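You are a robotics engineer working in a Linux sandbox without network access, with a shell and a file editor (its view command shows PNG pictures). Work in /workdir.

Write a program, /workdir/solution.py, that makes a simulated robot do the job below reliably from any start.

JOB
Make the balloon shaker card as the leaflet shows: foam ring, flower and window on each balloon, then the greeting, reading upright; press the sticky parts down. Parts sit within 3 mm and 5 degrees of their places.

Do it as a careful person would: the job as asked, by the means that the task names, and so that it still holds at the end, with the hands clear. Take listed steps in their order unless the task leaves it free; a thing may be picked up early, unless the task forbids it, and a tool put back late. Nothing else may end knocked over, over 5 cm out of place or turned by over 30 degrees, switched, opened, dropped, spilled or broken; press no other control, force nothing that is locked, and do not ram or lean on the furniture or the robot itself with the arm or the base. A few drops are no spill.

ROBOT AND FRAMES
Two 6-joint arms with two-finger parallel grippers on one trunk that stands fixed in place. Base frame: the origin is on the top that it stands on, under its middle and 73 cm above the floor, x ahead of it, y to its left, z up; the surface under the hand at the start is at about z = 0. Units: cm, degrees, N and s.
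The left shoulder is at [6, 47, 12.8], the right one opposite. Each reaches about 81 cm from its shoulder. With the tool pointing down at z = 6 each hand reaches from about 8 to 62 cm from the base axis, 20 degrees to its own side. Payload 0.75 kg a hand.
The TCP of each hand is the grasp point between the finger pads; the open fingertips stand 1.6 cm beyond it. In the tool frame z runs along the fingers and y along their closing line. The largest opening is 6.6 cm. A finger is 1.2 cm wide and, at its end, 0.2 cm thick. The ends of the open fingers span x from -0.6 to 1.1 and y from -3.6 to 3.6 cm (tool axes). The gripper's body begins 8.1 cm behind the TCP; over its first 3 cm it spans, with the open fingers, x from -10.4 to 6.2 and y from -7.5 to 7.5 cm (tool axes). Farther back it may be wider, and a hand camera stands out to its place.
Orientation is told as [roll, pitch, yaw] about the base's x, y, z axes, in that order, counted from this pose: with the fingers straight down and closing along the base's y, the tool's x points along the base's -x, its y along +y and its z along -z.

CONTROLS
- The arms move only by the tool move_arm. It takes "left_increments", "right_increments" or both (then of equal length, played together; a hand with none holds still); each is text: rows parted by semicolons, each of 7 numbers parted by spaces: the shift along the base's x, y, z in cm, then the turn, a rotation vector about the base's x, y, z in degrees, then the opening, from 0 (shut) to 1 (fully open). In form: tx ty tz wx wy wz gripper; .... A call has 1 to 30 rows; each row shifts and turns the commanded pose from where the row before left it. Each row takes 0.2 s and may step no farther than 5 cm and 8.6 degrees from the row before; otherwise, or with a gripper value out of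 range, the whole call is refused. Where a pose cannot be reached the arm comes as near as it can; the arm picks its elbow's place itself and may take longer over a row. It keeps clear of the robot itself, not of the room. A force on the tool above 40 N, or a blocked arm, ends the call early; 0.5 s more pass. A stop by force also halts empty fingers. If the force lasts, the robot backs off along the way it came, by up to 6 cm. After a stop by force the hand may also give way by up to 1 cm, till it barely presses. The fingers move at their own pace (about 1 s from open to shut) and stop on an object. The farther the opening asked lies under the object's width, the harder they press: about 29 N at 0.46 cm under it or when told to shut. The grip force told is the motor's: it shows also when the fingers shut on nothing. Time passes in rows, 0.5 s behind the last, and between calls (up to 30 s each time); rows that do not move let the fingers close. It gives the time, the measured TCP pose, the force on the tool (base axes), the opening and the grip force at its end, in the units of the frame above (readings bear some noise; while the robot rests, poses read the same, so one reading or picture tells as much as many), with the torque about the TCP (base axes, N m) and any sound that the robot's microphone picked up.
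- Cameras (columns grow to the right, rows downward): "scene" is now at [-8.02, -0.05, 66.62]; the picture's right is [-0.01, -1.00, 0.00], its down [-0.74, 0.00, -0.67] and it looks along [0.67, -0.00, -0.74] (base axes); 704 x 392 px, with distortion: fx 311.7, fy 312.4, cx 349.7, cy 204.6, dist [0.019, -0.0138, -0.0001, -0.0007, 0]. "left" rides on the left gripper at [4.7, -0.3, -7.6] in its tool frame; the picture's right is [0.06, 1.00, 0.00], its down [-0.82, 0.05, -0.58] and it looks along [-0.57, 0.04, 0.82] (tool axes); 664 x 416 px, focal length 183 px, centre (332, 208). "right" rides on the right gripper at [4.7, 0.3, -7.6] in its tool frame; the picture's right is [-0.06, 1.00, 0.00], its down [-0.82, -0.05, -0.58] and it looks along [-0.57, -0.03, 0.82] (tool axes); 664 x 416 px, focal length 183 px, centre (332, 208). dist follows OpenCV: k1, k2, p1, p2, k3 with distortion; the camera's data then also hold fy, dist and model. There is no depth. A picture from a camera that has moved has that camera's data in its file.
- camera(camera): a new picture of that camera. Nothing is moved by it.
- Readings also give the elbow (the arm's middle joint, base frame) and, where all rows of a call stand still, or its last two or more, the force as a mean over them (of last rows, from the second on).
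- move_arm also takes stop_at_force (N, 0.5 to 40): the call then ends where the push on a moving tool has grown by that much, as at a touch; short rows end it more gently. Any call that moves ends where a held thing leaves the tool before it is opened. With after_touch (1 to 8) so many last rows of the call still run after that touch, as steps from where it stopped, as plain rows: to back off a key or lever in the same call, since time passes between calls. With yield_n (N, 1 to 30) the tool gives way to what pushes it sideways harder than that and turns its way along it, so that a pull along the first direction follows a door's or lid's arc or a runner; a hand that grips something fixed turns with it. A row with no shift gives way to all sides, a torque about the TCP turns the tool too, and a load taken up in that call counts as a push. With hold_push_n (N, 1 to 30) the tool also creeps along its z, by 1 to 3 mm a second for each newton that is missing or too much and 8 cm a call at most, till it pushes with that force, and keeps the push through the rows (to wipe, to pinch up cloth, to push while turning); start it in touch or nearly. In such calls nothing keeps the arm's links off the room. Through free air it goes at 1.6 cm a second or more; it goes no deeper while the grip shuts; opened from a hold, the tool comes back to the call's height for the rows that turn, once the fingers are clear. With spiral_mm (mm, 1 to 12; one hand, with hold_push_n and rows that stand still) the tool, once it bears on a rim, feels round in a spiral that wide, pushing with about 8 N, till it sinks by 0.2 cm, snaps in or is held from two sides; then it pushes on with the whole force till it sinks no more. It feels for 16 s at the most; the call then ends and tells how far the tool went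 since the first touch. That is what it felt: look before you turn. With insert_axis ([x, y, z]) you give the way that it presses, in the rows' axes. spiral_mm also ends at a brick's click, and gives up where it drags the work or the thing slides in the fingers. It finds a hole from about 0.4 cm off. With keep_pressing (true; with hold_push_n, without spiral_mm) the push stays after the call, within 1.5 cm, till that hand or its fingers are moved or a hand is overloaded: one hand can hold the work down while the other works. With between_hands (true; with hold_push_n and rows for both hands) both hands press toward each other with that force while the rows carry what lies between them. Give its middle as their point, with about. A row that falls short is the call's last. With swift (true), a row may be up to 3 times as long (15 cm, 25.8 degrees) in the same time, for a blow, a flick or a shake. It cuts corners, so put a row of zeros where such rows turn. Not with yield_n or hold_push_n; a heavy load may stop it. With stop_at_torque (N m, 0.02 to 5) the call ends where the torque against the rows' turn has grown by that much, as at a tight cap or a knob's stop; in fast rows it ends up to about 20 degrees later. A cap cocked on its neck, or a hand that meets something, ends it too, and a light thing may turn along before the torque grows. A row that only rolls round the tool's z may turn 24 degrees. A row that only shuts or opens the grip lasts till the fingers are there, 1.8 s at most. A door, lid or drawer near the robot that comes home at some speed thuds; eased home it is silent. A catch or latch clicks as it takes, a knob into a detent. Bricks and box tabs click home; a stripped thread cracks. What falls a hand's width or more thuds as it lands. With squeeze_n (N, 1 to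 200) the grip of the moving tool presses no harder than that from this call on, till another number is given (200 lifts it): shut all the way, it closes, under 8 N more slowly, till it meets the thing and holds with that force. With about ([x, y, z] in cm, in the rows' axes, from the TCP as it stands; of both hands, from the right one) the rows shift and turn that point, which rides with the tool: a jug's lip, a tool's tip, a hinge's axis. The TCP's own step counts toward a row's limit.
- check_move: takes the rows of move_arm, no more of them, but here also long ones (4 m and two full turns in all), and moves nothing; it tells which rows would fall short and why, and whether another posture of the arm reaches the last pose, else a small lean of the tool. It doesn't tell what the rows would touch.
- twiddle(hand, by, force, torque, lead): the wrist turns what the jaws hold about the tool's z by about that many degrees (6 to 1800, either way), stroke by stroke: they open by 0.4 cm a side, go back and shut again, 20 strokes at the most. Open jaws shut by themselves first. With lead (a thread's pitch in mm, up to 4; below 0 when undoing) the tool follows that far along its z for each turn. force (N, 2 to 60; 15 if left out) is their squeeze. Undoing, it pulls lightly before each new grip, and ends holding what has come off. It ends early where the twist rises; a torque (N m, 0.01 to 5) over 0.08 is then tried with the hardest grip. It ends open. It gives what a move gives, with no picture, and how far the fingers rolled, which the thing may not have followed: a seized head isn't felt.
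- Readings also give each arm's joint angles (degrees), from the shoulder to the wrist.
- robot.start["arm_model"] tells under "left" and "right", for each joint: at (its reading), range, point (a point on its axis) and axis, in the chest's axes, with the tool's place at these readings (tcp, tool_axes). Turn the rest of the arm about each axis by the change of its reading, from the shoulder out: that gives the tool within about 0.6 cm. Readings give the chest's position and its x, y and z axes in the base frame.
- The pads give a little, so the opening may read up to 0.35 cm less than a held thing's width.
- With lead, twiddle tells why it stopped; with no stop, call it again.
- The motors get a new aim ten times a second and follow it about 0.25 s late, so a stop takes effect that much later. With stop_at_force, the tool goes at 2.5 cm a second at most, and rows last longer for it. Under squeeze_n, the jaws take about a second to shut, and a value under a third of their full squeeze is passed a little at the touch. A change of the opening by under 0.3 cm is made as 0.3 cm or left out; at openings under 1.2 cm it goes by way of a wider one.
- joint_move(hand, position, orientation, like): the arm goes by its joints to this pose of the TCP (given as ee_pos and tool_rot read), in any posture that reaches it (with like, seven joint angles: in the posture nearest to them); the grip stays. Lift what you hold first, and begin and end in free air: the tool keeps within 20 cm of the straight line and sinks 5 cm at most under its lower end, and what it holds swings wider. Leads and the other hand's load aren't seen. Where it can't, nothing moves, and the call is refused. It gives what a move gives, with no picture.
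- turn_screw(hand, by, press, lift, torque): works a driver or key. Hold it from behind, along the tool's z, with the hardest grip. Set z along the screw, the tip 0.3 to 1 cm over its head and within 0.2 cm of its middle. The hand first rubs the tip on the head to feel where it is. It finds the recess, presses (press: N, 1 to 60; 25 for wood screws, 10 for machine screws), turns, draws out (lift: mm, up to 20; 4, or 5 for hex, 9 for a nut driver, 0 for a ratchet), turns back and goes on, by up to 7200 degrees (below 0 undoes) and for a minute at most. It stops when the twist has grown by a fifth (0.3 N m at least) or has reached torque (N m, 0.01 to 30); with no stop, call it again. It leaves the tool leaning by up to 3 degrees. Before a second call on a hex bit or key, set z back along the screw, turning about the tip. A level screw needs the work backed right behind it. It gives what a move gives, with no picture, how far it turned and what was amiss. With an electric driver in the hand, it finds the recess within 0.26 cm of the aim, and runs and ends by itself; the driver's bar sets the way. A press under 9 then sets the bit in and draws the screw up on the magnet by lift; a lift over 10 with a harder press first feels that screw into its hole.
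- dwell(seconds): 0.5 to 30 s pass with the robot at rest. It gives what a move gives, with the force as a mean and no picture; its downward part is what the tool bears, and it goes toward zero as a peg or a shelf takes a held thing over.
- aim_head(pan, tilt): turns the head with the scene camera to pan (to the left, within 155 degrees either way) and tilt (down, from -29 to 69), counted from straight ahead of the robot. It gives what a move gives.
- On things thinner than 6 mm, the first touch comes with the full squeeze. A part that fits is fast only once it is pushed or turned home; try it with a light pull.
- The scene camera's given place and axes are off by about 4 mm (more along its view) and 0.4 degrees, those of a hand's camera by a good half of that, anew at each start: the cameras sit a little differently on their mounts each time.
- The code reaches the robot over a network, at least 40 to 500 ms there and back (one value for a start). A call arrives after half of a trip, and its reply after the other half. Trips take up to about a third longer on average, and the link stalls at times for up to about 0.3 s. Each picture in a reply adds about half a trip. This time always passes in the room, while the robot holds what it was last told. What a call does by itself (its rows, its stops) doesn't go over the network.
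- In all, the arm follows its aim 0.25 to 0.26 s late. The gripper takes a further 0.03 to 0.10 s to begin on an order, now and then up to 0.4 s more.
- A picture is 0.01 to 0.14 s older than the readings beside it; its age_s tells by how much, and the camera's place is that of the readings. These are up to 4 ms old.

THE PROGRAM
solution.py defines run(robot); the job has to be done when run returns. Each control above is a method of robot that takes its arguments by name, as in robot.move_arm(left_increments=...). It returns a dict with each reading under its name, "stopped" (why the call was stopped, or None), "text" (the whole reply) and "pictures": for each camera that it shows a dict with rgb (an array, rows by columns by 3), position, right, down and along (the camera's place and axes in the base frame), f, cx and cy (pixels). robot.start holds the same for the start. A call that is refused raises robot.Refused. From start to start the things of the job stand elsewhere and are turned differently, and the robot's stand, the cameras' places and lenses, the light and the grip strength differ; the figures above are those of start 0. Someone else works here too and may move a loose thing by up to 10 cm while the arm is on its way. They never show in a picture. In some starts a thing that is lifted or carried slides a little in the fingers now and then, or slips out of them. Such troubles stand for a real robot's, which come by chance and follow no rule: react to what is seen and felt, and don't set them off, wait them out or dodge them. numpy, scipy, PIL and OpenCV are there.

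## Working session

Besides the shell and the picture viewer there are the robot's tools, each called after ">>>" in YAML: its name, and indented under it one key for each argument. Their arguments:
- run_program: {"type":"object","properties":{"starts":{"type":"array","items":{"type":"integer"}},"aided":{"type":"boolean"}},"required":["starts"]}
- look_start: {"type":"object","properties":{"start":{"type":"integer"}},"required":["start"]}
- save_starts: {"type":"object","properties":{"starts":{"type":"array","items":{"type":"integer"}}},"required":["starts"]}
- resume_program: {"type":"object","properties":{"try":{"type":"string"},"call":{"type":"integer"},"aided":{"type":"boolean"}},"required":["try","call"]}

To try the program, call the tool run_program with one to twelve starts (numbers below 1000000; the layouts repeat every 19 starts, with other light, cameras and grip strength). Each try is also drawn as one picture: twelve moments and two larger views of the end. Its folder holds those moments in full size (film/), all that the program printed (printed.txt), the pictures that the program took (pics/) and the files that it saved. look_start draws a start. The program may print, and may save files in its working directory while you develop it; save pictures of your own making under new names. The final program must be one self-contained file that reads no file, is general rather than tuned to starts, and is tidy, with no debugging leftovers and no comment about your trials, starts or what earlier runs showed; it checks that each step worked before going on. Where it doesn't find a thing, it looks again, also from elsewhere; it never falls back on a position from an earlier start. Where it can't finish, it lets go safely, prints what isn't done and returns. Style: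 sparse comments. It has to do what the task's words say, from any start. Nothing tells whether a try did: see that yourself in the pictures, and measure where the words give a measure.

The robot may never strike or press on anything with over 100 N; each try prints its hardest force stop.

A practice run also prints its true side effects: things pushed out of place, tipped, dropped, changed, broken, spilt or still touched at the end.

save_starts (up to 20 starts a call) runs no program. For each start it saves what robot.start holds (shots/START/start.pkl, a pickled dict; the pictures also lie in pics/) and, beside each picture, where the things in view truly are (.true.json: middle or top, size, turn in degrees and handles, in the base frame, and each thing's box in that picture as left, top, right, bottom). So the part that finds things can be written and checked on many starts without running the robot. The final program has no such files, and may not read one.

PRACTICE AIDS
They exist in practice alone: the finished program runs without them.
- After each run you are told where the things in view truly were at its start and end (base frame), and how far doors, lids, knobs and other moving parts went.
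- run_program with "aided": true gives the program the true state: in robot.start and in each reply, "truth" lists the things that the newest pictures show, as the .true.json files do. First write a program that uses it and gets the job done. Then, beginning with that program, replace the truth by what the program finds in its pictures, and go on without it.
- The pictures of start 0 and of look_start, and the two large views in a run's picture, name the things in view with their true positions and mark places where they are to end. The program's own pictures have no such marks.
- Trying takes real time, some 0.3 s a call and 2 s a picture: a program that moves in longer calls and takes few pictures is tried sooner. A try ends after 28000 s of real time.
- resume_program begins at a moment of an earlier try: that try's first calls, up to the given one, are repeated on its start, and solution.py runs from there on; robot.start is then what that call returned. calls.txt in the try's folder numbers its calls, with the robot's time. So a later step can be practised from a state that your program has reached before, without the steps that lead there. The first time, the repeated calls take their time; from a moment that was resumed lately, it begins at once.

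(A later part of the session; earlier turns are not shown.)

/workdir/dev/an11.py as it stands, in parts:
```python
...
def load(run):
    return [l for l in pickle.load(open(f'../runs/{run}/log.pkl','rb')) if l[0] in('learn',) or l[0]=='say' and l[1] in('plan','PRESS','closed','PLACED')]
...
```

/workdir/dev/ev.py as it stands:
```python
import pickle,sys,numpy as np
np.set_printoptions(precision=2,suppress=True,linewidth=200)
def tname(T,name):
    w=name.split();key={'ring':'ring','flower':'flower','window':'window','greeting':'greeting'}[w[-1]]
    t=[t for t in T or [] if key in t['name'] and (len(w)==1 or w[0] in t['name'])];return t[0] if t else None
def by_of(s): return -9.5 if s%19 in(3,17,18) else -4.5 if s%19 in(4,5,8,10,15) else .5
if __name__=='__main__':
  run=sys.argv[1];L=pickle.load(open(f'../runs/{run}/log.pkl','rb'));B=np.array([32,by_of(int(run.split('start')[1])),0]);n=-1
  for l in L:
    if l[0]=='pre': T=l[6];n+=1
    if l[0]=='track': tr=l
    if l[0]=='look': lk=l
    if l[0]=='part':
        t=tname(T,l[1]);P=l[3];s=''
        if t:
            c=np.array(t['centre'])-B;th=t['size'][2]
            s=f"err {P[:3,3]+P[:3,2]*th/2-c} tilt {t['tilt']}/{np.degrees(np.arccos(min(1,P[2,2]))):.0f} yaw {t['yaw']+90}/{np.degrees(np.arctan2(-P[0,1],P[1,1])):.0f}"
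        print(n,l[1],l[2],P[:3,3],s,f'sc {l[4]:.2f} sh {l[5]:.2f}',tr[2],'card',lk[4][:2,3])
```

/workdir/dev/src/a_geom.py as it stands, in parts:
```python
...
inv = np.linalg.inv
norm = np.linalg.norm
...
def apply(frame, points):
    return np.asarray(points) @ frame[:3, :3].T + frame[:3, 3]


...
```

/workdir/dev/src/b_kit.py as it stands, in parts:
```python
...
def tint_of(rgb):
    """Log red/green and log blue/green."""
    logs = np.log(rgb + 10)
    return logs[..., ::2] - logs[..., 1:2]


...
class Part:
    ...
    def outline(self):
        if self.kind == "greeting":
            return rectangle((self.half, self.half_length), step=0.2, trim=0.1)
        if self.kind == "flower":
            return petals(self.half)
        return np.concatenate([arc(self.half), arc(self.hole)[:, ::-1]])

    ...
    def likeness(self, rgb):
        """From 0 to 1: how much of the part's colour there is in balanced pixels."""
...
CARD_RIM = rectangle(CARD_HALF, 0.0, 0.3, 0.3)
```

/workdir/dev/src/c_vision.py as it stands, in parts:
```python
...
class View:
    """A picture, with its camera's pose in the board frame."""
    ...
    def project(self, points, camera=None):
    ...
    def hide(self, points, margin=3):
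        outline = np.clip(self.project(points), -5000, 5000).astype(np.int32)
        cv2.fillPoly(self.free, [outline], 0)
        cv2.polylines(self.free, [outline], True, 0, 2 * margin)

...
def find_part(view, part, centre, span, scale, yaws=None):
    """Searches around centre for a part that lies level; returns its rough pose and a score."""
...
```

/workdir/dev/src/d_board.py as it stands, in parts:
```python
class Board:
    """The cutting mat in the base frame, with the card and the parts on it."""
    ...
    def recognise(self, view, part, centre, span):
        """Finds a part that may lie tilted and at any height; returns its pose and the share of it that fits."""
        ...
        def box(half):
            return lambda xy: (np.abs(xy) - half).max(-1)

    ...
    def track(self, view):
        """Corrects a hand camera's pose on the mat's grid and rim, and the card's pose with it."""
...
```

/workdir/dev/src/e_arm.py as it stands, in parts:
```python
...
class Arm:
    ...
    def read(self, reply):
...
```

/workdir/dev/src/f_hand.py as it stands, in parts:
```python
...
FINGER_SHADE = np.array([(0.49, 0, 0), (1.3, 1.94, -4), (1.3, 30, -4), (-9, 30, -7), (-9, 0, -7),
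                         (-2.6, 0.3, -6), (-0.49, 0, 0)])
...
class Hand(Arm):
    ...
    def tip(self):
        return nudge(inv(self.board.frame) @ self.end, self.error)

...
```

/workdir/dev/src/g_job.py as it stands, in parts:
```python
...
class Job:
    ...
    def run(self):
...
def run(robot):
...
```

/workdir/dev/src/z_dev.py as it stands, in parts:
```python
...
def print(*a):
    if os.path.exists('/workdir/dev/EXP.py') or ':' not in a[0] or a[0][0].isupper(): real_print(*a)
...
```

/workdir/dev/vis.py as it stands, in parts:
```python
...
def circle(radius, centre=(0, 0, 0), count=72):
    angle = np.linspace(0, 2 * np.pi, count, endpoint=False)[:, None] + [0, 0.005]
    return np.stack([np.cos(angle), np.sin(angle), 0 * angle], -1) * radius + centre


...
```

```bash
cd /workdir/dev; cat src/f_hand.py
```

```text
TRAVEL_Z = 6.0
FINGER_SHADE = np.array([(0.49, 0, 0), (1.3, 1.94, -4), (1.3, 30, -4), (-9, 30, -7), (-9, 0, -7),
                         (-2.6, 0.3, -6), (-0.49, 0, 0)])


def finger_edges(width):
    edge = np.concatenate([segment((1.04, 1.36, -2.69), (0.49, 0.168, 0), 0.2, 0.3),
                           segment((0.49, 0, 0), (-0.49, 0, 0), 0.07, 0.15),
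                           segment((-0.49, 0, 0), (-1.45, 0.268, -2.69), 0.2, 0.3)]) + [0, width / 2, 0]
    return np.concatenate([edge, edge[:, ::-1] * [1, -1, 1]])


class Hand(Arm):
    """An arm guided by its camera, which tells how far the fingertips truly are from their reading."""

    def __init__(self, robot, side, board):
        super().__init__(robot, side)
        self.board = board
        self.outward = 1 if side == "left" else -1
        self.rest = level((30, 40 * self.outward, 24), -45 * self.outward)
        self.rest_q = self.chain.inverse(self.rest, self.q)
        self.parked = False
        self.error = np.zeros(6)
        self.mount = inv(self.end) @ camera_pose(robot.start["pictures"][side])
        self.calibrated = False
        self.load = None
        self.held = None  # the load's pose between the fingertips
        self.source = None  # where the fingertips took it up

    @property
    def tip(self):
        return nudge(inv(self.board.frame) @ self.end, self.error)

    def reading_for(self, tip):
        return self.board.frame @ nudge(tip, -self.error)

    def reaches(self, tip):
        return all(self.chain.reaches(self.reading_for(at_height(tip, z)), self.rest_q) for z in (tip[2, 3], TRAVEL_Z))

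    def go(self, tip, speed=3.0):
        for _ in range(6):
            try:
                return self.move(self.reading_for(tip), speed)
            except Slip:
                if self.load:
                    self.inspect()
        raise Trouble("the load keeps slipping")

    def rise(self, z=TRAVEL_Z):
        if self.tip[2, 3] < z - 0.7:
            self.go(at_height(self.tip, z), speed=0.8)

    def park(self):
        if not self.parked:
            if self.end[2, 3] < 18:
                self.rise()
                self.move(nudge(at_height(self.end, 14), np.r_[-2, 6 * self.outward, 0, 0, 0, 0]), 3.0)
            self.swing(self.rest)
            self.parked = True

    def travel(self, tip):
        """Goes over the things on the board to a place above tip."""
        if self.parked:
            self.parked = False
            self.go(nudge(at_height(tip, 12), np.r_[-1, 4 * self.outward, 0, 0, 0, 0]), speed=4.0)
            if not self.calibrated:
                self.calibrate()
        if apart(tip, self.tip) > 1.5 or self.tip[2, 3] > TRAVEL_Z:
            self.rise()
            self.go(at_height(tip, TRAVEL_Z))
        elif norm(gap(tip, self.tip)[3:]) > 10:
            self.go(at_height(tip, self.tip[2, 3]))

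    def let_go(self):
        """Opens and rises; what may still be in the fingers is first brought back to where it was taken up."""
        if self.parked:
            return
        if self.load:
            self.load.pose, self.load = self.tip @ self.held, None
            if self.width > 0.5:
                with suppress(Trouble, self.robot.Refused):
                    self.rise()
                    self.travel(self.source)
                    self.go(raised(self.source, 0.9), speed=1.0)
        with suppress(Trouble, self.robot.Refused):
            self.set_opening(self.width + 0.7)
            self.rise()

    def picture(self):
        reply = self.robot.camera(camera=self.side)
        self.truth = reply.get("truth")  # dev
        return reply["pictures"][self.side]

    def calibrate(self):
        """Finds where the camera sits on the hand, from the outline of the open fingers."""
        self.set_opening(MAX_OPENING)
        view = View(self.picture(), self.mount)
        edges = finger_edges(self.width), dark_rim, lambda points, step: view.project(points, nudge(self.mount, step))
        step, seen, found = align(view, [edges], [0.3, 0.3, 0.3, 0.25, 0.25, 0.25], [24, 16, 8, 4, 2, 2])
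        log("calib", self.side, step, seen, found)
        if found[0] < 0.7 * seen[0]:
            raise Trouble(f"the {self.side} camera does not show the fingers clearly")
        self.mount, self.calibrated = nudge(self.mount, step), True
        self.track(view)

    def look(self):
        return self.track(View(self.picture(), self.mount))

    def track(self, view):
        view.camera = self.tip @ self.mount
        for side in (1, -1):
            view.hide(apply(self.tip, (FINGER_SHADE + [0, self.width / 2, 0]) * [1, side, 1]))
        free = view.free.copy()
        if self.load:
            view.hide(apply(self.tip @ self.held, self.load.outline()[:72 if self.load.hole else None, 0]), 6)
        log("pre", self.side, view.rgb.astype(np.uint8), view.camera, self.mount, self.width, self.truth, self.board.card, self.load and self.load.name, self.held, state(self.board))
        self.board.track(view)
        view.free = free
        self.error = gap(view.camera @ inv(self.mount), inv(self.board.frame) @ self.end)
        log("look", self.side, self.tip, self.error, self.board.card)
        return view

    def inspect(self):
        """Measures how the load sits between the fingers."""
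        view, part = self.look(), self.load
        squash = max(1 - (self.width + 0.05) / (2 * part.half), 0) * (part.kind == "ring")
        prior = [0.3, 0.1, 0.15, 1.5, 5, 5 if part.period else FIXED]
        axes = flat((0, 0, 0), yaw_of(self.tip))[:3, :3]
        part.pose = self.tip @ self.held
        guesses = [part.pose]
        if self.width > 2 * part.half - 0.8:
            found, _ = find_part(view, part, part.pose[:3, 3], (1.2, 1.2), 10.0, yaw_of(part.pose) + np.arange(-20, 21, 4))
            if part.kind != "greeting":
                found = pose(part.pose[:3, :3], found[:3, 3])
            guesses.append(on_petals(view, part, found))
        fits = [fit_part(view, part, guess, prior, (8, 5, 3, 2, 2), squash, axes) for guess in guesses]
        fitted, share = fits[-1] if fits[-1][1] > fits[0][1] + 0.03 else fits[0]
        log("part", part.name, "held", fitted, fits[-1][1] - fits[0][1], share)
        if share < 0.3 or len(fits) == 1:
            raise Trouble("it has slipped from the fingers")
        self.held, part.pose = inv(self.tip) @ fitted, fitted

    def miss(self, goal):
        """The way to a pose, as a step in the base frame."""
        return (gap(goal, self.tip).reshape(2, 3) @ self.board.frame[:3, :3].T).ravel()

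    def settle(self, goal, width, height, room):
        """Brings the fingertips within width and height of a goal that has so much room under it.

        The shoulder sees to the height and the other joints to the rest, which is always put right first.
        """
        extra = 0.0
        for attempt in range(18):
            miss, slack = self.miss(goal), 1 + attempt / 15
            above = -miss[2]
            there = abs(above) < height * slack
            aside = miss * [1, 1, 0, 1, 1, 1] if there else miss - self.shoulder_step(miss[2])
            off = norm(aside[:2]) > width * slack + 0.15 * max(above - 0.3, 0) or abs(aside[5]) > slack
            log("say", "  settle", aside, above)
            if off and above + room > 0.06:
                self.trim(aside, LEVEL_JOINTS)
            elif off:
                self.trim(self.shoulder_step(0.3), SHOULDER, free=False)
            elif there:
                break
            else:
                drop = above - 0.25 if above > 0.6 and room < 0.5 else above + np.sign(above) * extra
                self.trim(self.shoulder_step(-drop), SHOULDER, free=room + min(above, above - drop) > 0.1)
                stuck = abs(self.miss(goal)[2] + above) < 0.04
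                if stuck and 0 < above < 0.25 - room:
                    break
                extra = min(extra + 0.1, 0.3) * stuck

    def hover(self, goal, height):
        """The pose from which the shoulder alone lowers the fingertips onto goal."""
        return nudge(goal, (self.shoulder_step(height).reshape(2, 3) @ self.board.frame[:3, :3]).ravel())
```

```bash
cd /workdir/dev; cat src/g_job.py src/z_dev.py
```

```text
# ---------------------------------------------------------------- the job

GRIP_HEIGHT = {"ring": 0.15, "flower": 0.07, "window": -0.17, "greeting": 0.07}  # fingertips over the underside
GRIP_LEEWAY = {"ring": 0.15, "flower": 0.03, "window": 0.08, "greeting": 0.08}  # how much higher they may be
SQUEEZE = 4.0
RING_SQUASH = 0.3
RELEASE_GAP = 0.3
PRESS_FORCE = 14.0
PLACE_TOLERANCE, TURN_TOLERANCE = 0.3, 5.0
ATTEMPTS = 7
LEANS = range(0, 36, 4)


@dataclass
class Grip:
    """A way to take a part."""
    hand: Hand
    heading: float  # the part's yaw, as far as its symmetry allows
    tip: np.ndarray  # the fingertips in the part's frame
    opening: float = MAX_OPENING

    def on(self, part):
        spin = self.heading - yaw_of(part.pose)
        spin -= wrap(spin, part.period) if part.period else 0
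        return levelled(part.pose, 25) @ flat((0, 0, 0), spin) @ self.tip


class Job:
    def __init__(self, robot):
        self.robot = robot
        self.board = Board()
        self.hands = [Hand(robot, side, self.board) for side in ("left", "right")]
        self.done = []

    def use(self, hand):
        for other in self.hands:
            if other is not hand:
                other.park()

    def by_distance(self, frame):
        where = apply(self.board.frame, frame[:3, 3])
        return sorted(self.hands, key=lambda hand: norm(where - hand.chain.points[0]))

    def twist(self, part):
        """The turn that the part needs on its way to the card."""
        return wrap(yaw_of(self.board.card) - yaw_of(part.pose), part.period) if part.period else 0.0

    def misfit(self, part):
        """How far the part lies from its place, as a share of what is allowed."""
        home = self.board.home(part)
        return max(apart(part.pose, home) / PLACE_TOLERANCE, abs(self.twist(part)) / TURN_TOLERANCE,
                   tilt_of(part.pose) / (2 * TURN_TOLERANCE))

    # ------------------------------------------------------------ finding

    def overviews(self):
        """Views of the scene camera from several directions, with the card masked."""
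        self.use(None)
        for pan, tilt in ((0, 58), (18, 52), (-18, 52), (0, 45)):
            self.robot.aim_head(pan=pan, tilt=tilt)
            with suppress(Trouble):
                view = self.board.find(self.robot.camera(camera="scene")["pictures"]["scene"])
                view.hide(apply(self.board.card, CARD_RIM[:, 0]))
                yield view

    def survey(self):
        missing = self.board.parts
        for view in self.overviews():
            for part in missing:
                found, score = find_part(view, part, UP * STAND_Z, MAT_HALF - 1, 5.0)
                log("say", "survey", part.name, found[:3, 3], score)
                part.pose, part.astray = found, score < 0.17
            missing = [part for part in missing if part.astray]
            if not missing:
                break
        if self.board.card is None:
            raise Trouble("the mat with the card is not in sight")

    def locate(self, view, part, span):
        """Measures a part that lies near its last known pose."""
        if part.astray:
            fitted, share = self.board.recognise(view, part, part.pose[:3, 3], span)
        else:
            yaws = yaw_of(part.pose) + np.arange(-12.0, 13.0, 4.0)
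            guess, _ = find_part(view, part, part.pose[:3, 3], (span, span), 10.0, yaws)
            fitted, share = fit_part(view, part, on_petals(view, part, guess), LEVEL_PRIOR)
        log("part", part.name, "astray" if part.astray else "lie", fitted, 0, share)
        if share < 0.3:
            raise Trouble("it is not where it was expected")
        part.pose = fitted

    def look_at(self, spot):
        """A view of a spot on the board, through the open fingers of the nearest hand."""
        for lean, hand in product(LEANS, self.by_distance(flat(spot))):
            tip = level((*spot[:2], TRAVEL_Z), -67.5 * hand.outward, lean)
            if hand.reaches(tip):
                self.use(hand)
                hand.rise()
                hand.travel(tip)
                hand.set_opening(MAX_OPENING)
                return hand.look()
        raise Trouble("it lies out of reach")

    def whereabouts(self, part):
        """Where to look for a part: back along its way, where the scene camera suspects it, then on the card."""
        last = part.pose[:3, 3]
        origin = last if part.stand is None else part.stand[:3, 3]
        yield from np.linspace(last, origin, 1 + round(norm((last - origin)[:2]) / 6))
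        suspects = []
        for view in self.overviews():
            for spot in suspects:
                view.hide(arc(part.reach, spot, count=12)[:, 0])
            suspects.append(find_part(view, part, UP * (MAT_Z + STAND_Z) / 2, MAT_HALF, 5.0)[0][:3, 3])
            yield suspects[-1]
            self.use(None)
        yield from apply(self.board.card, list(product((-3, 3), (-6, 0, 6), (0,))))

    def search(self, part):
        """Finds a part that has been dropped or moved."""
        best = 0.3, None
        for spot in self.whereabouts(part):
            with suppress(Trouble):
                view = self.look_at(spot)
                for offset in product((0, -4, 4), (0, -4, 4), (0,)):
                    found, share = self.board.recognise(view, part, spot + offset, 2.2)
                    best = max(best, (share, found), key=lambda option: option[0])
            log("say", "search", part.name, spot, best[0], best[1] is not None and best[1][:3, 3])
            if best[0] > 0.45:
                break
        if best[1] is None:
            raise Trouble("it is nowhere to be seen")
        part.pose = best[1]
        self.locate(self.look_at(part.pose[:3, 3]), part, 1.0)

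    # ------------------------------------------------------------ handling

    def crowding(self, part, grip):
        """How deep the fingers would stand in other things, point by point."""
        inner, outer = part.half - 0.05, grip.opening / 2
        section = [(inner, 0), (outer, 0), (outer + 0.25, 0), (outer + 0.4, -0.45)]
        points = [(x, side * y, z) for x, side, (y, z) in product(np.linspace(-0.55, 0.55, 5), (1, -1), section)]
        points = apply(grip.on(part), points)
        return np.maximum(self.board.surface(points, part) - points[:, 2], 0)

    def grips(self, part):
        """The grips with which a hand can take a part to its place, the most upright first."""
        if part.kind == "greeting":
            angles, spins, shifts = (90, -90), (0,), (0, 1.5, -1.5)
        else:
            angles, spins, shifts = (67.5, 90, 45), (0, 45, -45, 90, -90), (0, 0.25, -0.25)
        home = self.board.home(part)
        for lean, spin, angle, hand in product(LEANS, spins, angles, self.by_distance(part.pose)):
            heading = yaw_of(home) - self.twist(part) + spin
            # Leaning fingers hold the part near their lowest corners.
            tip = level(UP * GRIP_HEIGHT[part.kind], -hand.outward * angle, lean)
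            tip = tip @ pose(pos=(-0.35 * min(lean / 20, 1), 0, 0))
            if hand.reaches(home @ tip) and hand.reaches(Grip(hand, heading, tip).on(part)):
                for spread, shift in product((1.2, 0.7, 0.35), shifts):
                    shifted = flat(turn(UP * yaw_of(tip))[:, 0] * shift) @ tip
                    yield Grip(hand, heading, shifted, min(2 * part.half + spread, MAX_OPENING))

    def plan(self, part):
        """The first grip that leaves the fingers clear of other things, or else the least crowded."""
        options = []
        for grip in self.grips(part):
            depths = self.crowding(part, grip)
            lift = min(depths.max(), GRIP_LEEWAY[part.kind])
            grip.tip = raised(grip.tip, lift)
            options.append((np.maximum(depths - lift, 0).mean(), grip))
            if options[-1][0] == 0:
                break
        if not options:
            raise Trouble("no hand can take it to its place")
        cost, grip = min(options, key=lambda option: option[0])
        log("say", "plan", part.name, grip.hand.side, yaw_of(grip.tip), tilt_of(grip.tip), grip.heading, grip.tip[:3, 3], grip.opening, cost, len(options))
        return grip

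    def approach(self, part):
        """Plans a grip and brings its hand over the part."""
        grip = self.plan(part)
        self.use(grip.hand)
        grip.hand.travel(grip.on(part))
        grip.hand.set_opening(grip.opening)
        view = grip.hand.look()
        self.locate(view, part, 2.0 if part.stand is None else 1.0)
        if part.stand is None and abs(part.pose[2, 3] - STAND_Z) < 0.1:
            part.stand = part.pose
        return grip, view

    def pick(self, part):
        grip, view = self.approach(part)
        if part.kind == "greeting" and reads_backward(view, part):
            part.pose = part.pose @ flat((0, 0, 0), 180)
            grip, _ = self.approach(part)
        hand = grip.hand
        hand.go(hand.hover(grip.on(part), 1.0), speed=1.0)
        self.locate(hand.look(), part, 0.5)
        tip = grip.on(part)
        ends = apply(tip, list(product((-0.5, 0.5), (-grip.opening / 2, grip.opening / 2), (0,))))
        room = max((ends[:, 2] - self.board.surface(ends, part)).min(), 0)
        hand.settle(tip, min(0.1, (grip.opening - 2 * part.half) / 6), 0.06 if room < 0.1 else 0.09, room)

        hand.set_opening(2 * part.half - RING_SQUASH if part.kind == "ring" else 0, SQUEEZE)
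        log("say", "closed", hand.width)
        if abs(hand.width - 2 * part.half) > 0.5:
            raise Trouble("the fingers have missed it")
        if not part.period:
            part.pose = part.pose @ flat((0, 0, 0), yaw_of(hand.tip) - yaw_of(part.pose))
        hand.load, hand.held = part, inv(hand.tip) @ raised(part.pose, 0.12 * (part.kind == "ring"))
        hand.held[1, 3] = 0
        hand.source = hand.tip
        hand.rise(TRAVEL_Z if apart(part.pose, self.board.home(part)) > 1.0 else hand.tip[2, 3] + 1.2)
        hand.inspect()
        return grip

    def place(self, part, grip):
        """Lets a part go from just above its place, so that nothing sticks before it has been checked."""
        hand = grip.hand

        def goal():
            home = self.board.home(part)
            tip = home @ grip.tip
            if part.period:
                tip = flat((0, 0, 0), wrap(yaw_of(home) - yaw_of(tip @ hand.held), part.period)) @ tip
            tip[:3, 3] += home[:3, 3] - (tip @ hand.held)[:3, 3]
            sag = home[2, 3] - apply(tip @ hand.held, part.outline()[:, 0])[:, 2].min()
            floor = CARD_Z + (RING_THICK - 0.25 if part.kind == "flower" else 0)
            return raised(tip, RELEASE_GAP + max(floor - apply(tip, (0.49, 0, 0))[2], sag - 0.05, 0))

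        if apart(goal(), hand.tip) > 1.5 or norm(gap(goal(), hand.tip)[3:]) > 10:
            hand.rise()
            hand.travel(goal())
            hand.inspect()
            hand.go(hand.hover(goal(), 1.1), speed=1.0)
        hand.settle(hand.hover(goal(), 0.4), 0.12, 0.2, RELEASE_GAP + 0.4)
        hand.inspect()
        for _ in range(4):
            hand.settle(goal(), 0.07, 0.14, RELEASE_GAP)
            hand.inspect()
            miss = hand.miss(goal())
            log("say", "down", miss)
            if norm(miss[:2]) < 0.13 and abs(miss[5]) < 2.5:
                break
        part.pose, part.astray = flat(part.pose[:3, 3], yaw_of(part.pose)), False
        part.pose[2, 3] = self.board.home(part)[2, 3]
        hand.set_opening(2 * part.half + (0.3 if part.kind == "flower" else 0.7))
        hand.load = None
        hand.rise(4.5)
        self.locate(hand.look(), part, 0.8)
        log("say", "PLACED", part.name, apart(part.pose, self.board.home(part)), self.twist(part))

    def press(self, part):
        """Presses a part down at four spots, with the fingertips on the foam."""
        hand = self.by_distance(part.pose)[0]
        if part.kind == "greeting":
            strokes = [(0, 6.2), (0, 2.0)]
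        else:
            across = 2 * part.hole + 0.3
            strokes = [(-90 * hand.outward, across), (0, across)]
        self.use(hand)
        for yaw, opening in strokes:
            def goal():
                return level(part.pose[:3, 3] + UP * (part.thick + 0.1), yaw_of(self.board.card) + yaw)

            hand.travel(goal())
            hand.go(hand.hover(goal(), 1.4), speed=1.5)
            hand.set_opening(opening)
            self.locate(hand.look(), part, 0.5)
            hand.settle(goal(), 0.1, 0.1, 0.1)
            force = hand.push(PRESS_FORCE)
            log("say", "PRESS", part.name, force)
            hand.rise(4.2)
            if force < PRESS_FORCE - 2:
                raise Trouble("the press was too light")
        self.locate(hand.look(), part, 0.5)

    def persist(self, part, step):
        """Repeats a step that fails, each time with empty hands and after a search for the part."""
        for attempt in range(ATTEMPTS):
            try:
                if part.astray:
                    self.search(part)
                return step(part)
            except (Trouble, self.robot.Refused) as trouble:
                print(f"{part.name}: {trouble}")
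                log("say", "TROUBLE", part.name, str(trouble))
                part.astray = True
                for hand in self.hands:
                    hand.let_go()
        raise Trouble(f"the {part.name} could not be mounted")

    def mount(self, part):
        """Brings a part to its place, and takes it up again while it lies amiss."""
        for allowed in (0.7, 0.85, 0.95, 0.95) if part.kind != "flower" else (0.85, 0.95, 0.95):
            if self.misfit(part) < allowed:
                break
            self.place(part, self.pick(part))
        if self.misfit(part) > 2:
            raise Trouble("it does not stay in its place")
        part.pose, part.astray = at_height(levelled(part.pose), self.board.home(part)[2, 3]), False

    def run(self):
        self.survey()
        for part in self.board.parts:
            self.persist(part, self.mount)
            if part.kind != "flower":
                self.persist(part, self.press)
            log("say", "DONE", part.name, self.misfit(part))
            if self.misfit(part) < 1:
                self.done.append(part)

    def finish(self):
        """Lets go, takes the hands away and tells how the card stands."""
        for hand in self.hands:
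            hand.let_go()
        for hand in sorted(self.hands, key=lambda hand: hand.tip[2, 3]):
            with suppress(Trouble, self.robot.Refused):
                hand.park()
        undone = [part.name for part in self.board.parts if part not in self.done]
        print("Not in place: " + ", ".join(undone) if undone else "The card is finished.")


def run(robot):
    job = Job(robot)
    try:
        job.run()
    except (Trouble, robot.Refused) as trouble:
        print(f"Stopped: {trouble}")
    finally:
        job.finish()


import pickle, traceback, os, copy
LOG = []
np.set_printoptions(precision=2, suppress=True, linewidth=200)
def log(*a):
    LOG.append(a)
    if a[0] == 'say': OUT.append(' '.join(fmt(x) for x in a[1:]))
OUT = []
CKPT = {}
def fmt(x): return ' '.join(map(fmt, x)) if isinstance(x, tuple) else f'{x:.2f}' if isinstance(x, float) else str(x)
class Proxy:
    def __init__(s, r): s.r, s.n, s.start, s.Refused = r, 0, r.start, r.Refused
    def __getattr__(s, k):
        def f(**a):
            s.n += 1
            s.last = getattr(s.r, k)(**a)
            return s.last
        return f
def snap(job, tag):
    b = job.board
    CKPT.setdefault(tag, copy.deepcopy(dict(n=job.robot.n, board={k: v for k, v in vars(b).items() if k != 'parts'}, parts=[vars(p) for p in b.parts],
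        hands=[{k: (v.name if k == 'load' and v else v) for k, v in vars(h).items() if k not in ('robot', 'board', 'chain')} for h in job.hands])))
def restore(robot, run, tag):
    c = pickle.load(open(f'/workdir/runs/{run}/ckpt.pkl', 'rb'))
    robot.start, c = c['start'], c[tag]
    robot.n = c['n']
    job = Job(robot)
    vars(job.board).update(c['board'])
    for p, d in zip(job.board.parts, c['parts']): vars(p).update(d)
    for h, d in zip(job.hands, c['hands']):
        vars(h).update(d); h.load = next((p for p in job.board.parts if p.name == h.load), None)
    return job
def hook(name):
    real = getattr(Job, name)
    def f(self, part, *a, **k):
        snap(self, f'{name} {part.name} {self.robot.n}'); log('say', f'== {name} {part.name} {self.robot.n}')
        return real(self, part, *a, **k)
    setattr(Job, name, f)
for name in ('mount', 'search', 'press'): hook(name)
def state(board): return copy.deepcopy([vars(p) for p in board.parts])
DROP = eval(open('/workdir/dev/DROP.txt').read()) if os.path.exists('/workdir/dev/DROP.txt') else None
real_travel = Hand.travel
dropped, rng = set(), None
def travel(self, tip):
    global rng
    rng = rng or np.random.default_rng(int(abs(self.robot.start['left_ee_pos'][1]) * 1000))
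    part = self.load
    if DROP and part and part.name not in dropped and any(w in part.name for w in DROP):
        dropped.add(part.name)
        end = at_height(tip, TRAVEL_Z)
        self.go(nudge(self.tip, gap(end, self.tip) * min(rng.uniform(0, 1.15), 1)))
        grip = self.grip
        self.set_opening(self.width + 0.8)
        self.set_opening(grip * MAX_OPENING, SQUEEZE)
        log('say', 'DROPPED', part.name, self.tip[:3, 3])
    real_travel(self, tip)
Hand.travel = travel
def truth(hand, *words):
    return [(t['name'][:14], t['centre'], t['yaw'], t['tilt']) for t in hand.robot.last.get('truth') or [] if any(w in t['name'] for w in words)]
real_print = print
def print(*a):
    if os.path.exists('/workdir/dev/EXP.py') or ':' not in a[0] or a[0][0].isupper(): real_print(*a)
real_run = run
def run(robot):
    robot = Proxy(robot)
    try:
        if os.path.exists('/workdir/dev/EXP.py'):
            exec(open('/workdir/dev/EXP.py').read(), {**globals(), 'robot': robot})
        else:
            real_run(robot)
    except Exception:
        OUT.append(traceback.format_exc()); print(OUT[-1][-400:])
    finally:
        CKPT['start'] = {k: v for k, v in robot.start.items() if k != 'truth'}
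        pickle.dump(LOG, open('log.pkl', 'wb')); pickle.dump(CKPT, open('ckpt.pkl', 'wb')); open('say.txt', 'w').write('\n'.join(OUT) + '\n')
```

```bash
cd /workdir/dev; cat score.py trace.py picks.py; ls ../runs; nproc; free -g; df -h /workdir | tail -1
```

```text
import pickle,sys,numpy as np,glob
def log(*a):pass
for f in('a_geom','b_kit'): exec(open(f'src/{f}.py').read())
from ev import tname,by_of
K={p.name:p for p in kit()}
np.set_printoptions(precision=2,suppress=True,linewidth=200)
for run in sys.argv[1:]:
    L=pickle.load(open(f'{run}/log.pkl','rb'));res={};npl={};tr=[];done=[];card=None
    for l in L:
        if l[0]=='pre':
            T=l[6] or [];c=[t for t in T if 'printed' in t['name']];card=c[0] if c else card
            for n,p in K.items():
                t=tname(T,n)
                if t and card: res[n]=(norm((np.array(t['centre'])-apply(flat(card['centre'],card['yaw']+90),p.place))[:2]),wrap(t['yaw']-card['yaw'],p.period or 360),t['tilt'])
        if l[0]=='say' and l[1]=='PLACED': npl[l[2]]=npl.get(l[2],0)+1
        if l[0]=='say' and l[1]=='TROUBLE': tr.append(l[2]+': '+str(l[3])[:22])
        if l[0]=='say' and l[1]=='DONE': done.append(l[3]*0.3)
    print(run[-12:],'est',np.array(done),'\n      true',np.array([res.get(n,[np.nan])[0] for n in K]),'turn',[int(res[n][1]) for n in K if n in res],'tilt',max([r[2] for r in res.values()],default=0),{k:v for k,v in npl.items() if v>1},tr if '-t' not in run else '')
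import pickle,sys,numpy as np
from ev import tname,by_of
np.set_printoptions(precision=2,suppress=True,linewidth=200)
def fmt(x): return f'{x:.2f}' if isinstance(x,float) else str(x)
run=sys.argv[1];L=pickle.load(open(f'../runs/{run}/log.pkl','rb'));B=np.array([32,by_of(int(run.split('start')[1])),0]);n=-1;on=False
lim=int(sys.argv[3]) if len(sys.argv)>3 else 999
for l in L:
    if l[0]=='pre': T=l[6];n+=1
    if l[0]=='say' and l[1].startswith('=='): on=sys.argv[2] in l[1] and 'press' not in l[1]
    if not on or lim<=0: continue
    if l[0]=='say' and 'settle' not in l[1]: print('   ',*map(fmt,l[1:]));lim-=1
    if l[0]=='move' and l[3]['stopped']: print('    stop',l[3]['stopped'][:60])
    if l[0]=='part':
        t=tname(T,l[1]);P=l[3];s='';lim-=1
        c=[c for c in T or [] if 'printed' in c['name']]
        if t: s=f"err {P[:3,3]+P[:3,2]*t['size'][2]/2-(np.array(t['centre'])-B)} tilt {t['tilt']}/{np.degrees(np.arccos(min(1,P[2,2]))):.0f} yaw {t['yaw']+90}/{np.degrees(np.arctan2(-P[0,1],P[1,1])):.0f}"
        print(n,l[2],P[:3,3],s,f'sh {l[5]:.2f}','CARD %s'%c[0]['centre'] if c and c[0]['centre'][2]>1.85 else '')
import pickle,sys,numpy as np
def log(*a):pass
for f in('a_geom','b_kit'): exec(open(f'src/{f}.py').read())
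from ev import tname,by_of
np.set_printoptions(precision=2,suppress=True,linewidth=200)
DOWN=np.diag([-1.,1,-1]);TIP=pose(pos=(.25,0,1.6))
def end(r,s): return pose(Rotation.from_euler('xyz',r[s+'_tool_rot'],degrees=True).as_matrix()@DOWN,r[s+'_ee_pos'])@TIP
rows=[]
for run in sys.argv[2:]:
    L=pickle.load(open(f'{run}/log.pkl','rb'));cur=None
    for l in L:
        if l[0]=='move': mv=l
        if l[0]=='look': tip=l[2];e0=end(mv[3],mv[1])
        if l[0]=='part': P=l[3];name=l[1];how=l[2]
        if l[0]=='say' and l[1]=='closed' and sys.argv[1] in name:
            t=nudge(tip,gap(end(mv[3],mv[1]),e0));rel=inv(P)@t;ax=flat((0,0,0),yaw_of(rel))[:3,:3]
            cur=[run[-7:],name,how,'tilt %.0f'%tilt_of(P),'rel',rel[:3,3]@ax,'roll %.1f'%np.degrees(rel[2,1]),'w',l[2],'F',mv[3][mv[1]+'_wrist_force'][2]];rows.append(cur)
        if l[0]=='say' and l[1] in('DROPPED','TROUBLE','PLACED') and cur: cur.append(l[1]+(' '+l[3][:18] if l[1]=='TROUBLE' else ''));cur=None
for r in rows:
    if r[2]=='astray' or 'TROUBLE' in r[-1] or r[5][2]>-0.12 and 'win' in r[1]: print(*r)
018_start6
018_start7
019_start10
019_start11
019_start12
019_start3
019_start8
019_start9
020_start13
020_start17
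021_start13
022_start13
023_start13
024_start13
025_start14
026_start101
026_start102
026_start103
026_start104
027_start101
027_start102
027_start103
027_start104
2
               total        used        free      shared  buff/cache   available
Mem:               3           0           2           0           1           3
Swap:              0           0           0
/dev/vda        252G  4.0G   78G   5% /
```

```bash
cd /workdir; ls start0 start0/pics; ls runs/027_101 | head -20; cat runs/027_101/say.txt | grep -v settle | head -150
```

```text
start0:
pics

start0/pics:
000_left.json
000_left.png
000_right.json
000_right.png
000_scene.json
000_scene.pngls: cannot access 'runs/027_101': No such file or directory
cat: runs/027_101/say.txt: No such file or directory
```

```bash
cd /workdir; ls runs/027_start101 | head -20; ls runs/027_start101/*/ | head; grep -v settle runs/027_start101/say.txt | cut -c1-170 | head -120
```

```text
calls.txt
ckpt.pkl
film
film.png
log.pkl
pics
printed.txt
say.txt
solution.py
runs/027_start101/film/:
00_0s.png
01_41s.png
02_92s.png
03_199s.png
04_315s.png
05_492s.png
06_666s.png
07_731s.png
08_819s.png
survey large ring [ 1.8 15.   2.6] 0.41
survey medium ring [ -6.4 -15.    2.6] 0.60
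survey small ring [-6.4 22.6  2.6] 0.45
survey gold flower [-6.6 30.4  2.6] 0.57
survey purple flower [  1.6 -30.6   2.6] 0.59
survey red flower [ 1.6 30.4  2.6] 0.52
survey pink window [  1.6 -23.6   2.6] 0.50
survey teal window [ 1.6 23.4  2.6] 0.52
survey orange window [  1.4 -15.    2.6] 0.44
survey greeting [ -6.4 -26.2   2.6] 0.60
== mount large ring 4
plan large ring left -67.50 0.00 -0.11 [0.   0.   0.15] 6.60 0.00 1
closed 5.27
TROUBLE large ring it has slipped from the fingers
== search large ring 23
search large ring [ 1.48 15.1   5.79] 0.68 [ 1.54 15.22  2.73]
== mount large ring 27
plan large ring left -67.50 0.00 -0.11 [0.   0.   0.15] 6.60 0.00 1
closed 5.29
down [ 0.04 -0.03 -0.04  0.01 -0.17  0.2 ]
PLACED large ring 0.04 0.00
== press large ring 49
PRESS large ring 17.49
PRESS large ring 21.57
DONE large ring 0.21
== mount medium ring 68
plan medium ring right 67.50 0.00 -0.00 [0.   0.   0.15] 6.00 0.00 1
closed 4.51
DROPPED medium ring [-3.86 -9.07  6.3 ]
TROUBLE medium ring it has slipped from the fingers
== search medium ring 99
search medium ring [ 0.08 -0.64  2.65] 0.30 False
search medium ring [-2.11 -5.42  2.64] 0.48 [-3.9  -9.19  1.79]
== mount medium ring 108
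plan medium ring right 67.50 0.00 -0.04 [0.   0.   0.15] 6.00 0.00 1
closed 4.51
down [ 0.04 -0.05 -0.08 -0.2  -0.03  0.27]
PLACED medium ring 0.01 0.00
== press medium ring 135
PRESS medium ring 17.54
PRESS medium ring 22.36
DONE medium ring 0.09
== mount small ring 161
plan small ring left -67.50 8.00 -0.01 [ 0.05 -0.13  0.17] 5.20 0.00 1
closed 3.76
TROUBLE small ring it has slipped from the fingers
== search small ring 182
search small ring [-3.3   4.26  5.44] 0.72 [-3.97  7.83  2.19]
== mount small ring 188
plan small ring left -67.50 8.00 0.05 [ 0.05 -0.13  0.17] 5.20 0.00 1
closed 3.72
down [-0.    0.01  0.07 -0.03 -0.09 -0.1 ]
PLACED small ring 0.02 0.00
== press small ring 210
PRESS small ring 18.29
PRESS small ring 18.82
DONE small ring 0.21
== mount gold flower 238
plan gold flower left -67.50 0.00 0.00 [0.   0.   0.07] 4.40 0.00 1
closed 3.13
DROPPED gold flower [-5.66 26.81  6.18]
TROUBLE gold flower it has slipped from the fingers
== search gold flower 257
search gold flower [-1.05  5.39  5.15] 0.30 False
search gold flower [-2.42 11.66  4.51] 0.30 False
search gold flower [-3.79 17.93  3.87] 0.30 False
search gold flower [-5.16 24.2   3.24] 0.94 [-5.59 26.8   1.51]
== mount gold flower 271
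plan gold flower left -67.50 8.00 0.43 [-0.04  0.1   0.12] 3.55 0.01 1215
closed 3.13
down [-0.01 -0.06  0.04 -0.12  0.39  0.53]
PLACED gold flower 0.15 0.10
DONE gold flower 0.51
== mount purple flower 294
plan purple flower right 67.50 0.00 -0.00 [0.   0.   0.07] 3.70 0.00 1
closed 2.44
DROPPED purple flower [  1.   -27.38   5.99]
TROUBLE purple flower it has slipped from the fingers
== search purple flower 314
search purple flower [ 0.53 -1.11  5.5 ] 0.30 False
search purple flower [ 0.72 -6.98  4.92] 0.30 False
search purple flower [  0.92 -12.86   4.34] 0.30 False
search purple flower [  1.12 -18.73   3.76] 0.30 False
search purple flower [  1.32 -24.61   3.18] 0.63 [  1.02 -27.57   2.2 ]
TROUBLE purple flower it is not where it was expected
== search purple flower 332
search purple flower [  1.02 -27.57   2.2 ] 0.30 False
search purple flower [  0.8  -27.4    2.15] 0.30 False
search purple flower [ -6.8  -24.6    2.15] 0.30 False
search purple flower [ -6.8  -28.     2.15] 0.30 False
search purple flower [ -0.4  -25.2    2.15] 0.50 [  0.99 -27.56   2.22]
TROUBLE purple flower it is not where it was expected
== search purple flower 371
search purple flower [  0.99 -27.56   2.22] 0.30 False
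search purple flower [  0.8  -27.4    2.15] 0.30 False
search purple flower [ -6.8  -24.2    2.15] 0.30 False
search purple flower [ -1.   -26.2    2.15] 0.30 False
search purple flower [ -6.6  -27.6    2.15] 0.30 False
search purple flower [-5.83 -6.02  1.8 ] 0.30 False
search purple flower [-5.83 -0.02  1.8 ] 0.30 False
search purple flower [-5.83  5.98  1.8 ] 0.30 False
search purple flower [ 0.17 -6.02  1.8 ] 0.30 False
search purple flower [ 0.17 -0.02  1.8 ] 0.30 False
search purple flower [0.17 5.98 1.8 ] 0.30 False
TROUBLE purple flower it is nowhere to be seen
== search purple flower 436
search purple flower [  0.99 -27.56   2.22] 0.30 False
search purple flower [  0.8  -27.4    2.15] 0.30 False
search purple flower [ -5.4  -24.6    2.15] 0.30 False
search purple flower [ -5.6  -28.6    2.15] 0.30 False
search purple flower [ -0.2  -25.4    2.15] 0.89 [  1.07 -27.58   1.73]
TROUBLE purple flower it is not where it was expected
== search purple flower 478
search purple flower [  1.07 -27.58   1.73] 0.30 False
search purple flower [  0.8  -27.4    2.15] 0.30 False
search purple flower [ -6.8  -24.4    2.15] 0.30 False
search purple flower [ -6.4  -27.2    2.15] 0.30 False
search purple flower [ -0.4  -25.2    2.15] 0.50 [  0.98 -27.54   2.22]
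TROUBLE purple flower it is not where it was expected
== search purple flower 516
```

View /workdir/start0/pics/000_scene.png

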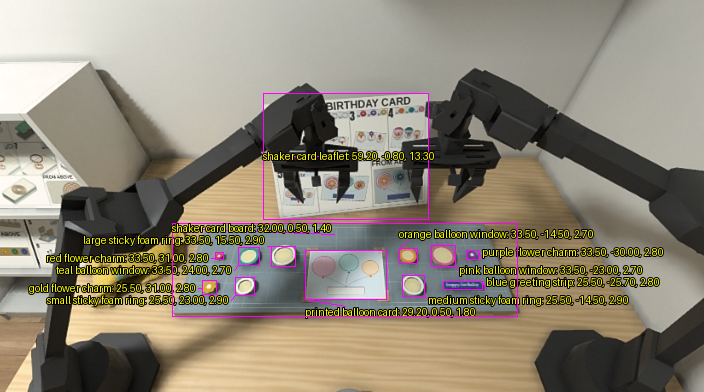

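```bash
cd /workdir/dev; cat > off.py <<'EOF'
# offline helpers: rebuild views from logged 'pre' entries
import pickle,sys,numpy as np,copy,glob
def log(*a):pass
for f in sorted(glob.glob('src/[a-g]_*.py')): exec(open(f).read())
from ev import tname,by_of
np.set_printoptions(precision=2,suppress=True,linewidth=200)
class Run:
    def __init__(s,run):
        s.L=pickle.load(open(f'../runs/{run}/log.pkl','rb'));s.B=np.array([32,by_of(int(run.split('start')[1])),0])
        s.start=pickle.load(open(f'../runs/{run}/ckpt.pkl','rb'))['start']
        s.pre=[i for i,l in enumerate(s.L) if l[0]=='pre']
    def after(s,n):
        i=s.pre[n];j=s.pre[n+1] if n+1<len(s.pre) else len(s.L)
        return s.L[i+1:j]
    def view(s,n):
        l=s.L[s.pre[n]];side,rgb,cam,mount,width,T,card,load,held,st=l[1:11]
        pic=dict(s.start['pictures'][side]);pic['rgb']=rgb
        b=Board();b.card=card.copy()
        for p,d in zip(b.parts,st): vars(p).update({k:v for k,v in d.items() if k in('pose','stand','astray')})
        v=View(pic,cam.copy());tip=cam@inv(mount)
        for sd in(1,-1): v.hide(apply(tip,(FINGER_SHADE+[0,width/2,0])*[1,sd,1]))
        free=v.free.copy();P={p.name:p for p in b.parts}
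        if load: v.hide(apply(tip@held,P[load].outline()[:72 if P[load].hole else None,0]),6)
        b.track(v);v.free=free
        s.T,s.P,s.load,s.held,s.width,s.tip,s.side=T,P,load,held,width,v.camera@inv(mount),side
        return v,b
    def true(s,name):
        t=tname(s.T,name)
        return t and (np.array(t['centre'])-s.B,t['yaw']+90,t['tilt'])
def save(v,name,overlay=(),box=None,k=2):
    im=np.clip(v.rgb,0,255).astype(np.uint8);im=cv2.resize(im,None,fx=k,fy=k,interpolation=cv2.INTER_CUBIC)
    for pts,c in overlay:
        for u in v.project(pts): cv2.circle(im,tuple(int(x) for x in (u+.5)*k),1,c,-1)
    if box: im=im[box[1]*k:box[3]*k,box[0]*k:box[2]*k]
    if name: cv2.imwrite(name,im[...,::-1])
    return im
EOF
cat > t1.py <<'EOF'
from off import *
R=Run('027_start101')
for n in (77,78,79,80):
    v,b=R.view(n);p=R.P['purple flower'];t=R.true(p.name);print(n,t,R.tip[:3,3])
    if not t: continue
    f,sc=find_part(v,p,np.r_[t[0][:2],2.0],(1,1),7.0);print(f[:3,3],sc,b.recognise(v,p,np.r_[t[0][:2],2.0],1.0)[1])
    if n==79:
        save(v,'/tmp/a.png',k=2); uv=v.project(t[0]).astype(int);print(v.rgb[uv[1]-12,uv[0]],tint_of(v.rgb[uv[1]-12,uv[0]]),p.likeness(v.rgb[uv[1]-12:uv[1]-11,uv[0]-20:uv[0]+20:4]))
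EOF
python3 t1.py
```

```text
77 (array([  1. , -27.6,   1.9]), -6.0, 0) [  1.04 -18.67   6.31]
[  1.14 -27.03   2.  ] 0.2454303354024887 0.3819444444444444
78 (array([  1. , -27.6,   1.9]), -6.0, 0) [  1.25 -24.58   6.21]
[  1.  -27.6   2. ] 0.7447627186775208 0.6444444444444444
79 (array([  1. , -27.6,   1.9]), -6.0, 0) [  1.03 -27.5    6.05]
[  1.  -27.6   2. ] 0.7134960293769836 0.0
[120.83  70.65 138.92] [0.48 0.61] [[0. 0. 0. 1. 1. 1. 1. 1. 0. 0.]]
80 (array([  1. , -27.6,   1.9]), -6.0, 0) [  0.94 -27.65   6.04]
[  1.  -27.6   2. ] 0.7180967926979065 0.0
```

```bash
cd /workdir/dev; cat > t2.py <<'EOF'
import pickle,sys,numpy as np,glob
from ev import tname,by_of
np.set_printoptions(precision=2,suppress=True,linewidth=200)
rows=[];cardq=[]
for run in sorted(glob.glob('../runs/0*')):
    try: L=pickle.load(open(f'{run}/log.pkl','rb'))
    except Exception as e: print(run,e);continue
    B=np.array([32,by_of(int(run.split('start')[1])),0]);n=-1
    for l in L:
        if l[0]=='move': F=l[3][l[1]+'_finger_force'];W=l[3][l[1]+'_gripper_width']
        if l[0]=='pre': T=l[6];n+=1;cam=l[3]
        if l[0]=='look': tip=l[2]
        if l[0]=='track': cardq.append((run[8:],n,l[1][2],l[2][2],np.linalg.norm(cam[:3,3]-[-2.8,0,1.8])))
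        if l[0]=='part' and l[2]=='held':
            t=tname(T,l[1])
            d=np.linalg.norm(np.array(t['centre'])-B-tip[:3,3]) if t else 99
            rows.append((run[8:],n,l[1],l[5],d,F,W,tip[2,3]))
for k in('ring','flower','window','greeting'):
    h=[r for r in rows if k in r[2] and r[4]<0.9];e=[r for r in rows if k in r[2] and r[4]>=0.9]
    print(k,len(h),len(e),'held share',np.percentile([r[3] for r in h],[0,2,10,50]),'F',np.percentile([r[5] for r in h],[0,2,10,50,100]),'| empty share',np.percentile([r[3] for r in e],[50,90,100]),'F',np.percentile([r[5] for r in e],[0,50,100]))
    for r in h:
        if r[3]<0.36: print('   ',r)
    for r in e:
        if r[3]>0.25: print('   E',r)
q=np.array([(c[2],c[3],c[4]) for c in cardq]);m=(q[:,0]>50)&(q[:,2]<22)
print(m.sum(),np.percentile(q[m,1]/q[m,0],[0,1,2,5,10,50]))
for c in cardq:
    if c[2]>50 and c[4]<22 and c[3]/c[2]<0.5: print(c)
EOF
python3 t2.py
```

```text
../runs/026_start101 Ran out of input
../runs/026_start102 Ran out of input
../runs/026_start103 Ran out of input
../runs/026_start104 Ran out of input
ring 172 16 held share [0.22 0.32 0.46 0.73] F [ 0.4  0.7  1.   1.9 17.7] | empty share [0.14 0.31 0.32] F [0.  0.1 0.2]
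    ('019_start10', 13, 'medium ring', np.float64(0.3228346456692913), np.float64(0.33669789933285554), 1.8, 4.52, np.float64(5.774392587475717))
    ('019_start8', 13, 'medium ring', np.float64(0.3359375), np.float64(0.15175822019805363), 1.7, 4.51, np.float64(6.027543105939161))
    ('027_start103', 20, 'medium ring', np.float64(0.2283464566929134), np.float64(0.14629437421140182), 1.9, 4.54, np.float64(6.161882602448836))
    ('027_start103', 25, 'medium ring', np.float64(0.3125), np.float64(0.09010982813062904), 2.0, 4.54, np.float64(5.955618174067778))
    ('027_start103', 26, 'medium ring', np.float64(0.3488372093023256), np.float64(0.09011817819075707), 1.5, 4.54, np.float64(6.027494257257148))
    ('027_start103', 42, 'small ring', np.float64(0.2222222222222222), np.float64(0.12813845463014562), 3.3, 3.77, np.float64(6.181216150448336))
    ('027_start103', 48, 'small ring', np.float64(0.2440944881889764), np.float64(0.10524658450391358), 2.5, 3.78, np.float64(5.992090058815345))
   E ('027_start101', 22, 'medium ring', np.float64(0.3115942028985507), np.float64(10.313383595113166), 0.1, 4.62, np.float64(5.779883551010391))
   E ('027_start102', 28, 'medium ring', np.float64(0.3161764705882353), np.float64(9.41322772829292), 0.2, 4.6, np.float64(5.804445024387441))
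   E ('027_start103', 14, 'medium ring', np.float64(0.25547445255474455), np.float64(8.128485703856073), 0.1, 4.62, np.float64(5.785747632615031))
   E ('027_start104', 22, 'medium ring', np.float64(0.3037037037037037), np.float64(14.767561651928311), 0.1, 4.61, np.float64(5.485216201573891))
   E ('027_start104', 23, 'medium ring', np.float64(0.26865671641791045), np.float64(15.838507216263535), 0.1, 4.61, np.float64(2.8575860214531428))
flower 146 13 held share [0.38 0.54 0.69 0.86] F [2.3  2.39 3.05 4.2  6.3 ] | empty share [0.   0.14 0.36] F [ 0.  11.  26.2]
   E ('027_start104', 75, 'gold flower', np.float64(0.3611111111111111), np.float64(1.1252170684169345), 0.0, 1.51, np.float64(2.988855065869677))
window 137 17 held share [0.42 0.47 0.56 0.82] F [2.5  2.67 3.3  4.2  6.2 ] | empty share [0.06 0.17 0.25] F [ 0.   0.1 26.1]
greeting 39 3 held share [0.76 0.76 0.78 0.87] F [2.3  2.38 3.34 4.   5.9 ] | empty share [0.   0.34 0.42] F [21.7 26.4 26.4]
   E ('019_start8', 72, 'greeting', np.float64(0.4222222222222222), np.float64(4.554053315403036), 21.7, 0.0, np.float64(5.162134889125944))
943 [0.   0.64 0.68 0.8  0.84 0.96]
('025_start14', 57, np.float64(61.0), np.int64(30), np.float64(11.887742657155396))
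('025_start14', 59, np.float64(64.0), np.int64(0), np.float64(9.084848468866586))
('025_start14', 60, np.float64(95.0), np.int64(7), np.float64(11.252302281108332))
('027_start104', 134, np.float64(66.0), np.int64(6), np.float64(9.073343701855737))
```

```bash
cd /workdir/dev; cat > t3.py <<'EOF'
from off import *
ims=[]
for run,ns in(('025_start14',(57,59,60)),('027_start104',(134,))):
  R=Run(run)
  for n in ns:
    v,b=R.view(n);print(n,R.load,R.tip[:3,3],[l[1:] for l in R.after(n) if l[0]=='track'])
    ims.append(save(v,None,[(apply(b.card,CARD_RIM[:,0]),(255,0,0))],k=1))
cv2.imwrite('/tmp/a.png',np.vstack([np.hstack(ims[:2]),np.hstack(ims[2:])])[...,::-1])
EOF
python3 t3.py
```

```text
57 pink window [-0.6   5.02  5.35] [(array([390.,  86.,  61.]), array([195,  27,  30]), array([0.02, 0.01, 0.  ]))]
59 pink window [-0.82  5.42  2.53] [(array([237.,  79.,  64.]), array([129,  26,   0]), array([0., 0., 0.]))]
60 None [-0.8   5.47  4.7 ] [(array([387.,  90.,  95.]), array([191,  32,   7]), array([0.08, 0.  , 0.04]))]
134 pink window [-0.74  5.54  2.47] [(array([240.,  78.,  66.]), array([142,  47,   6]), array([0.06, 0.  , 0.03]))]
```

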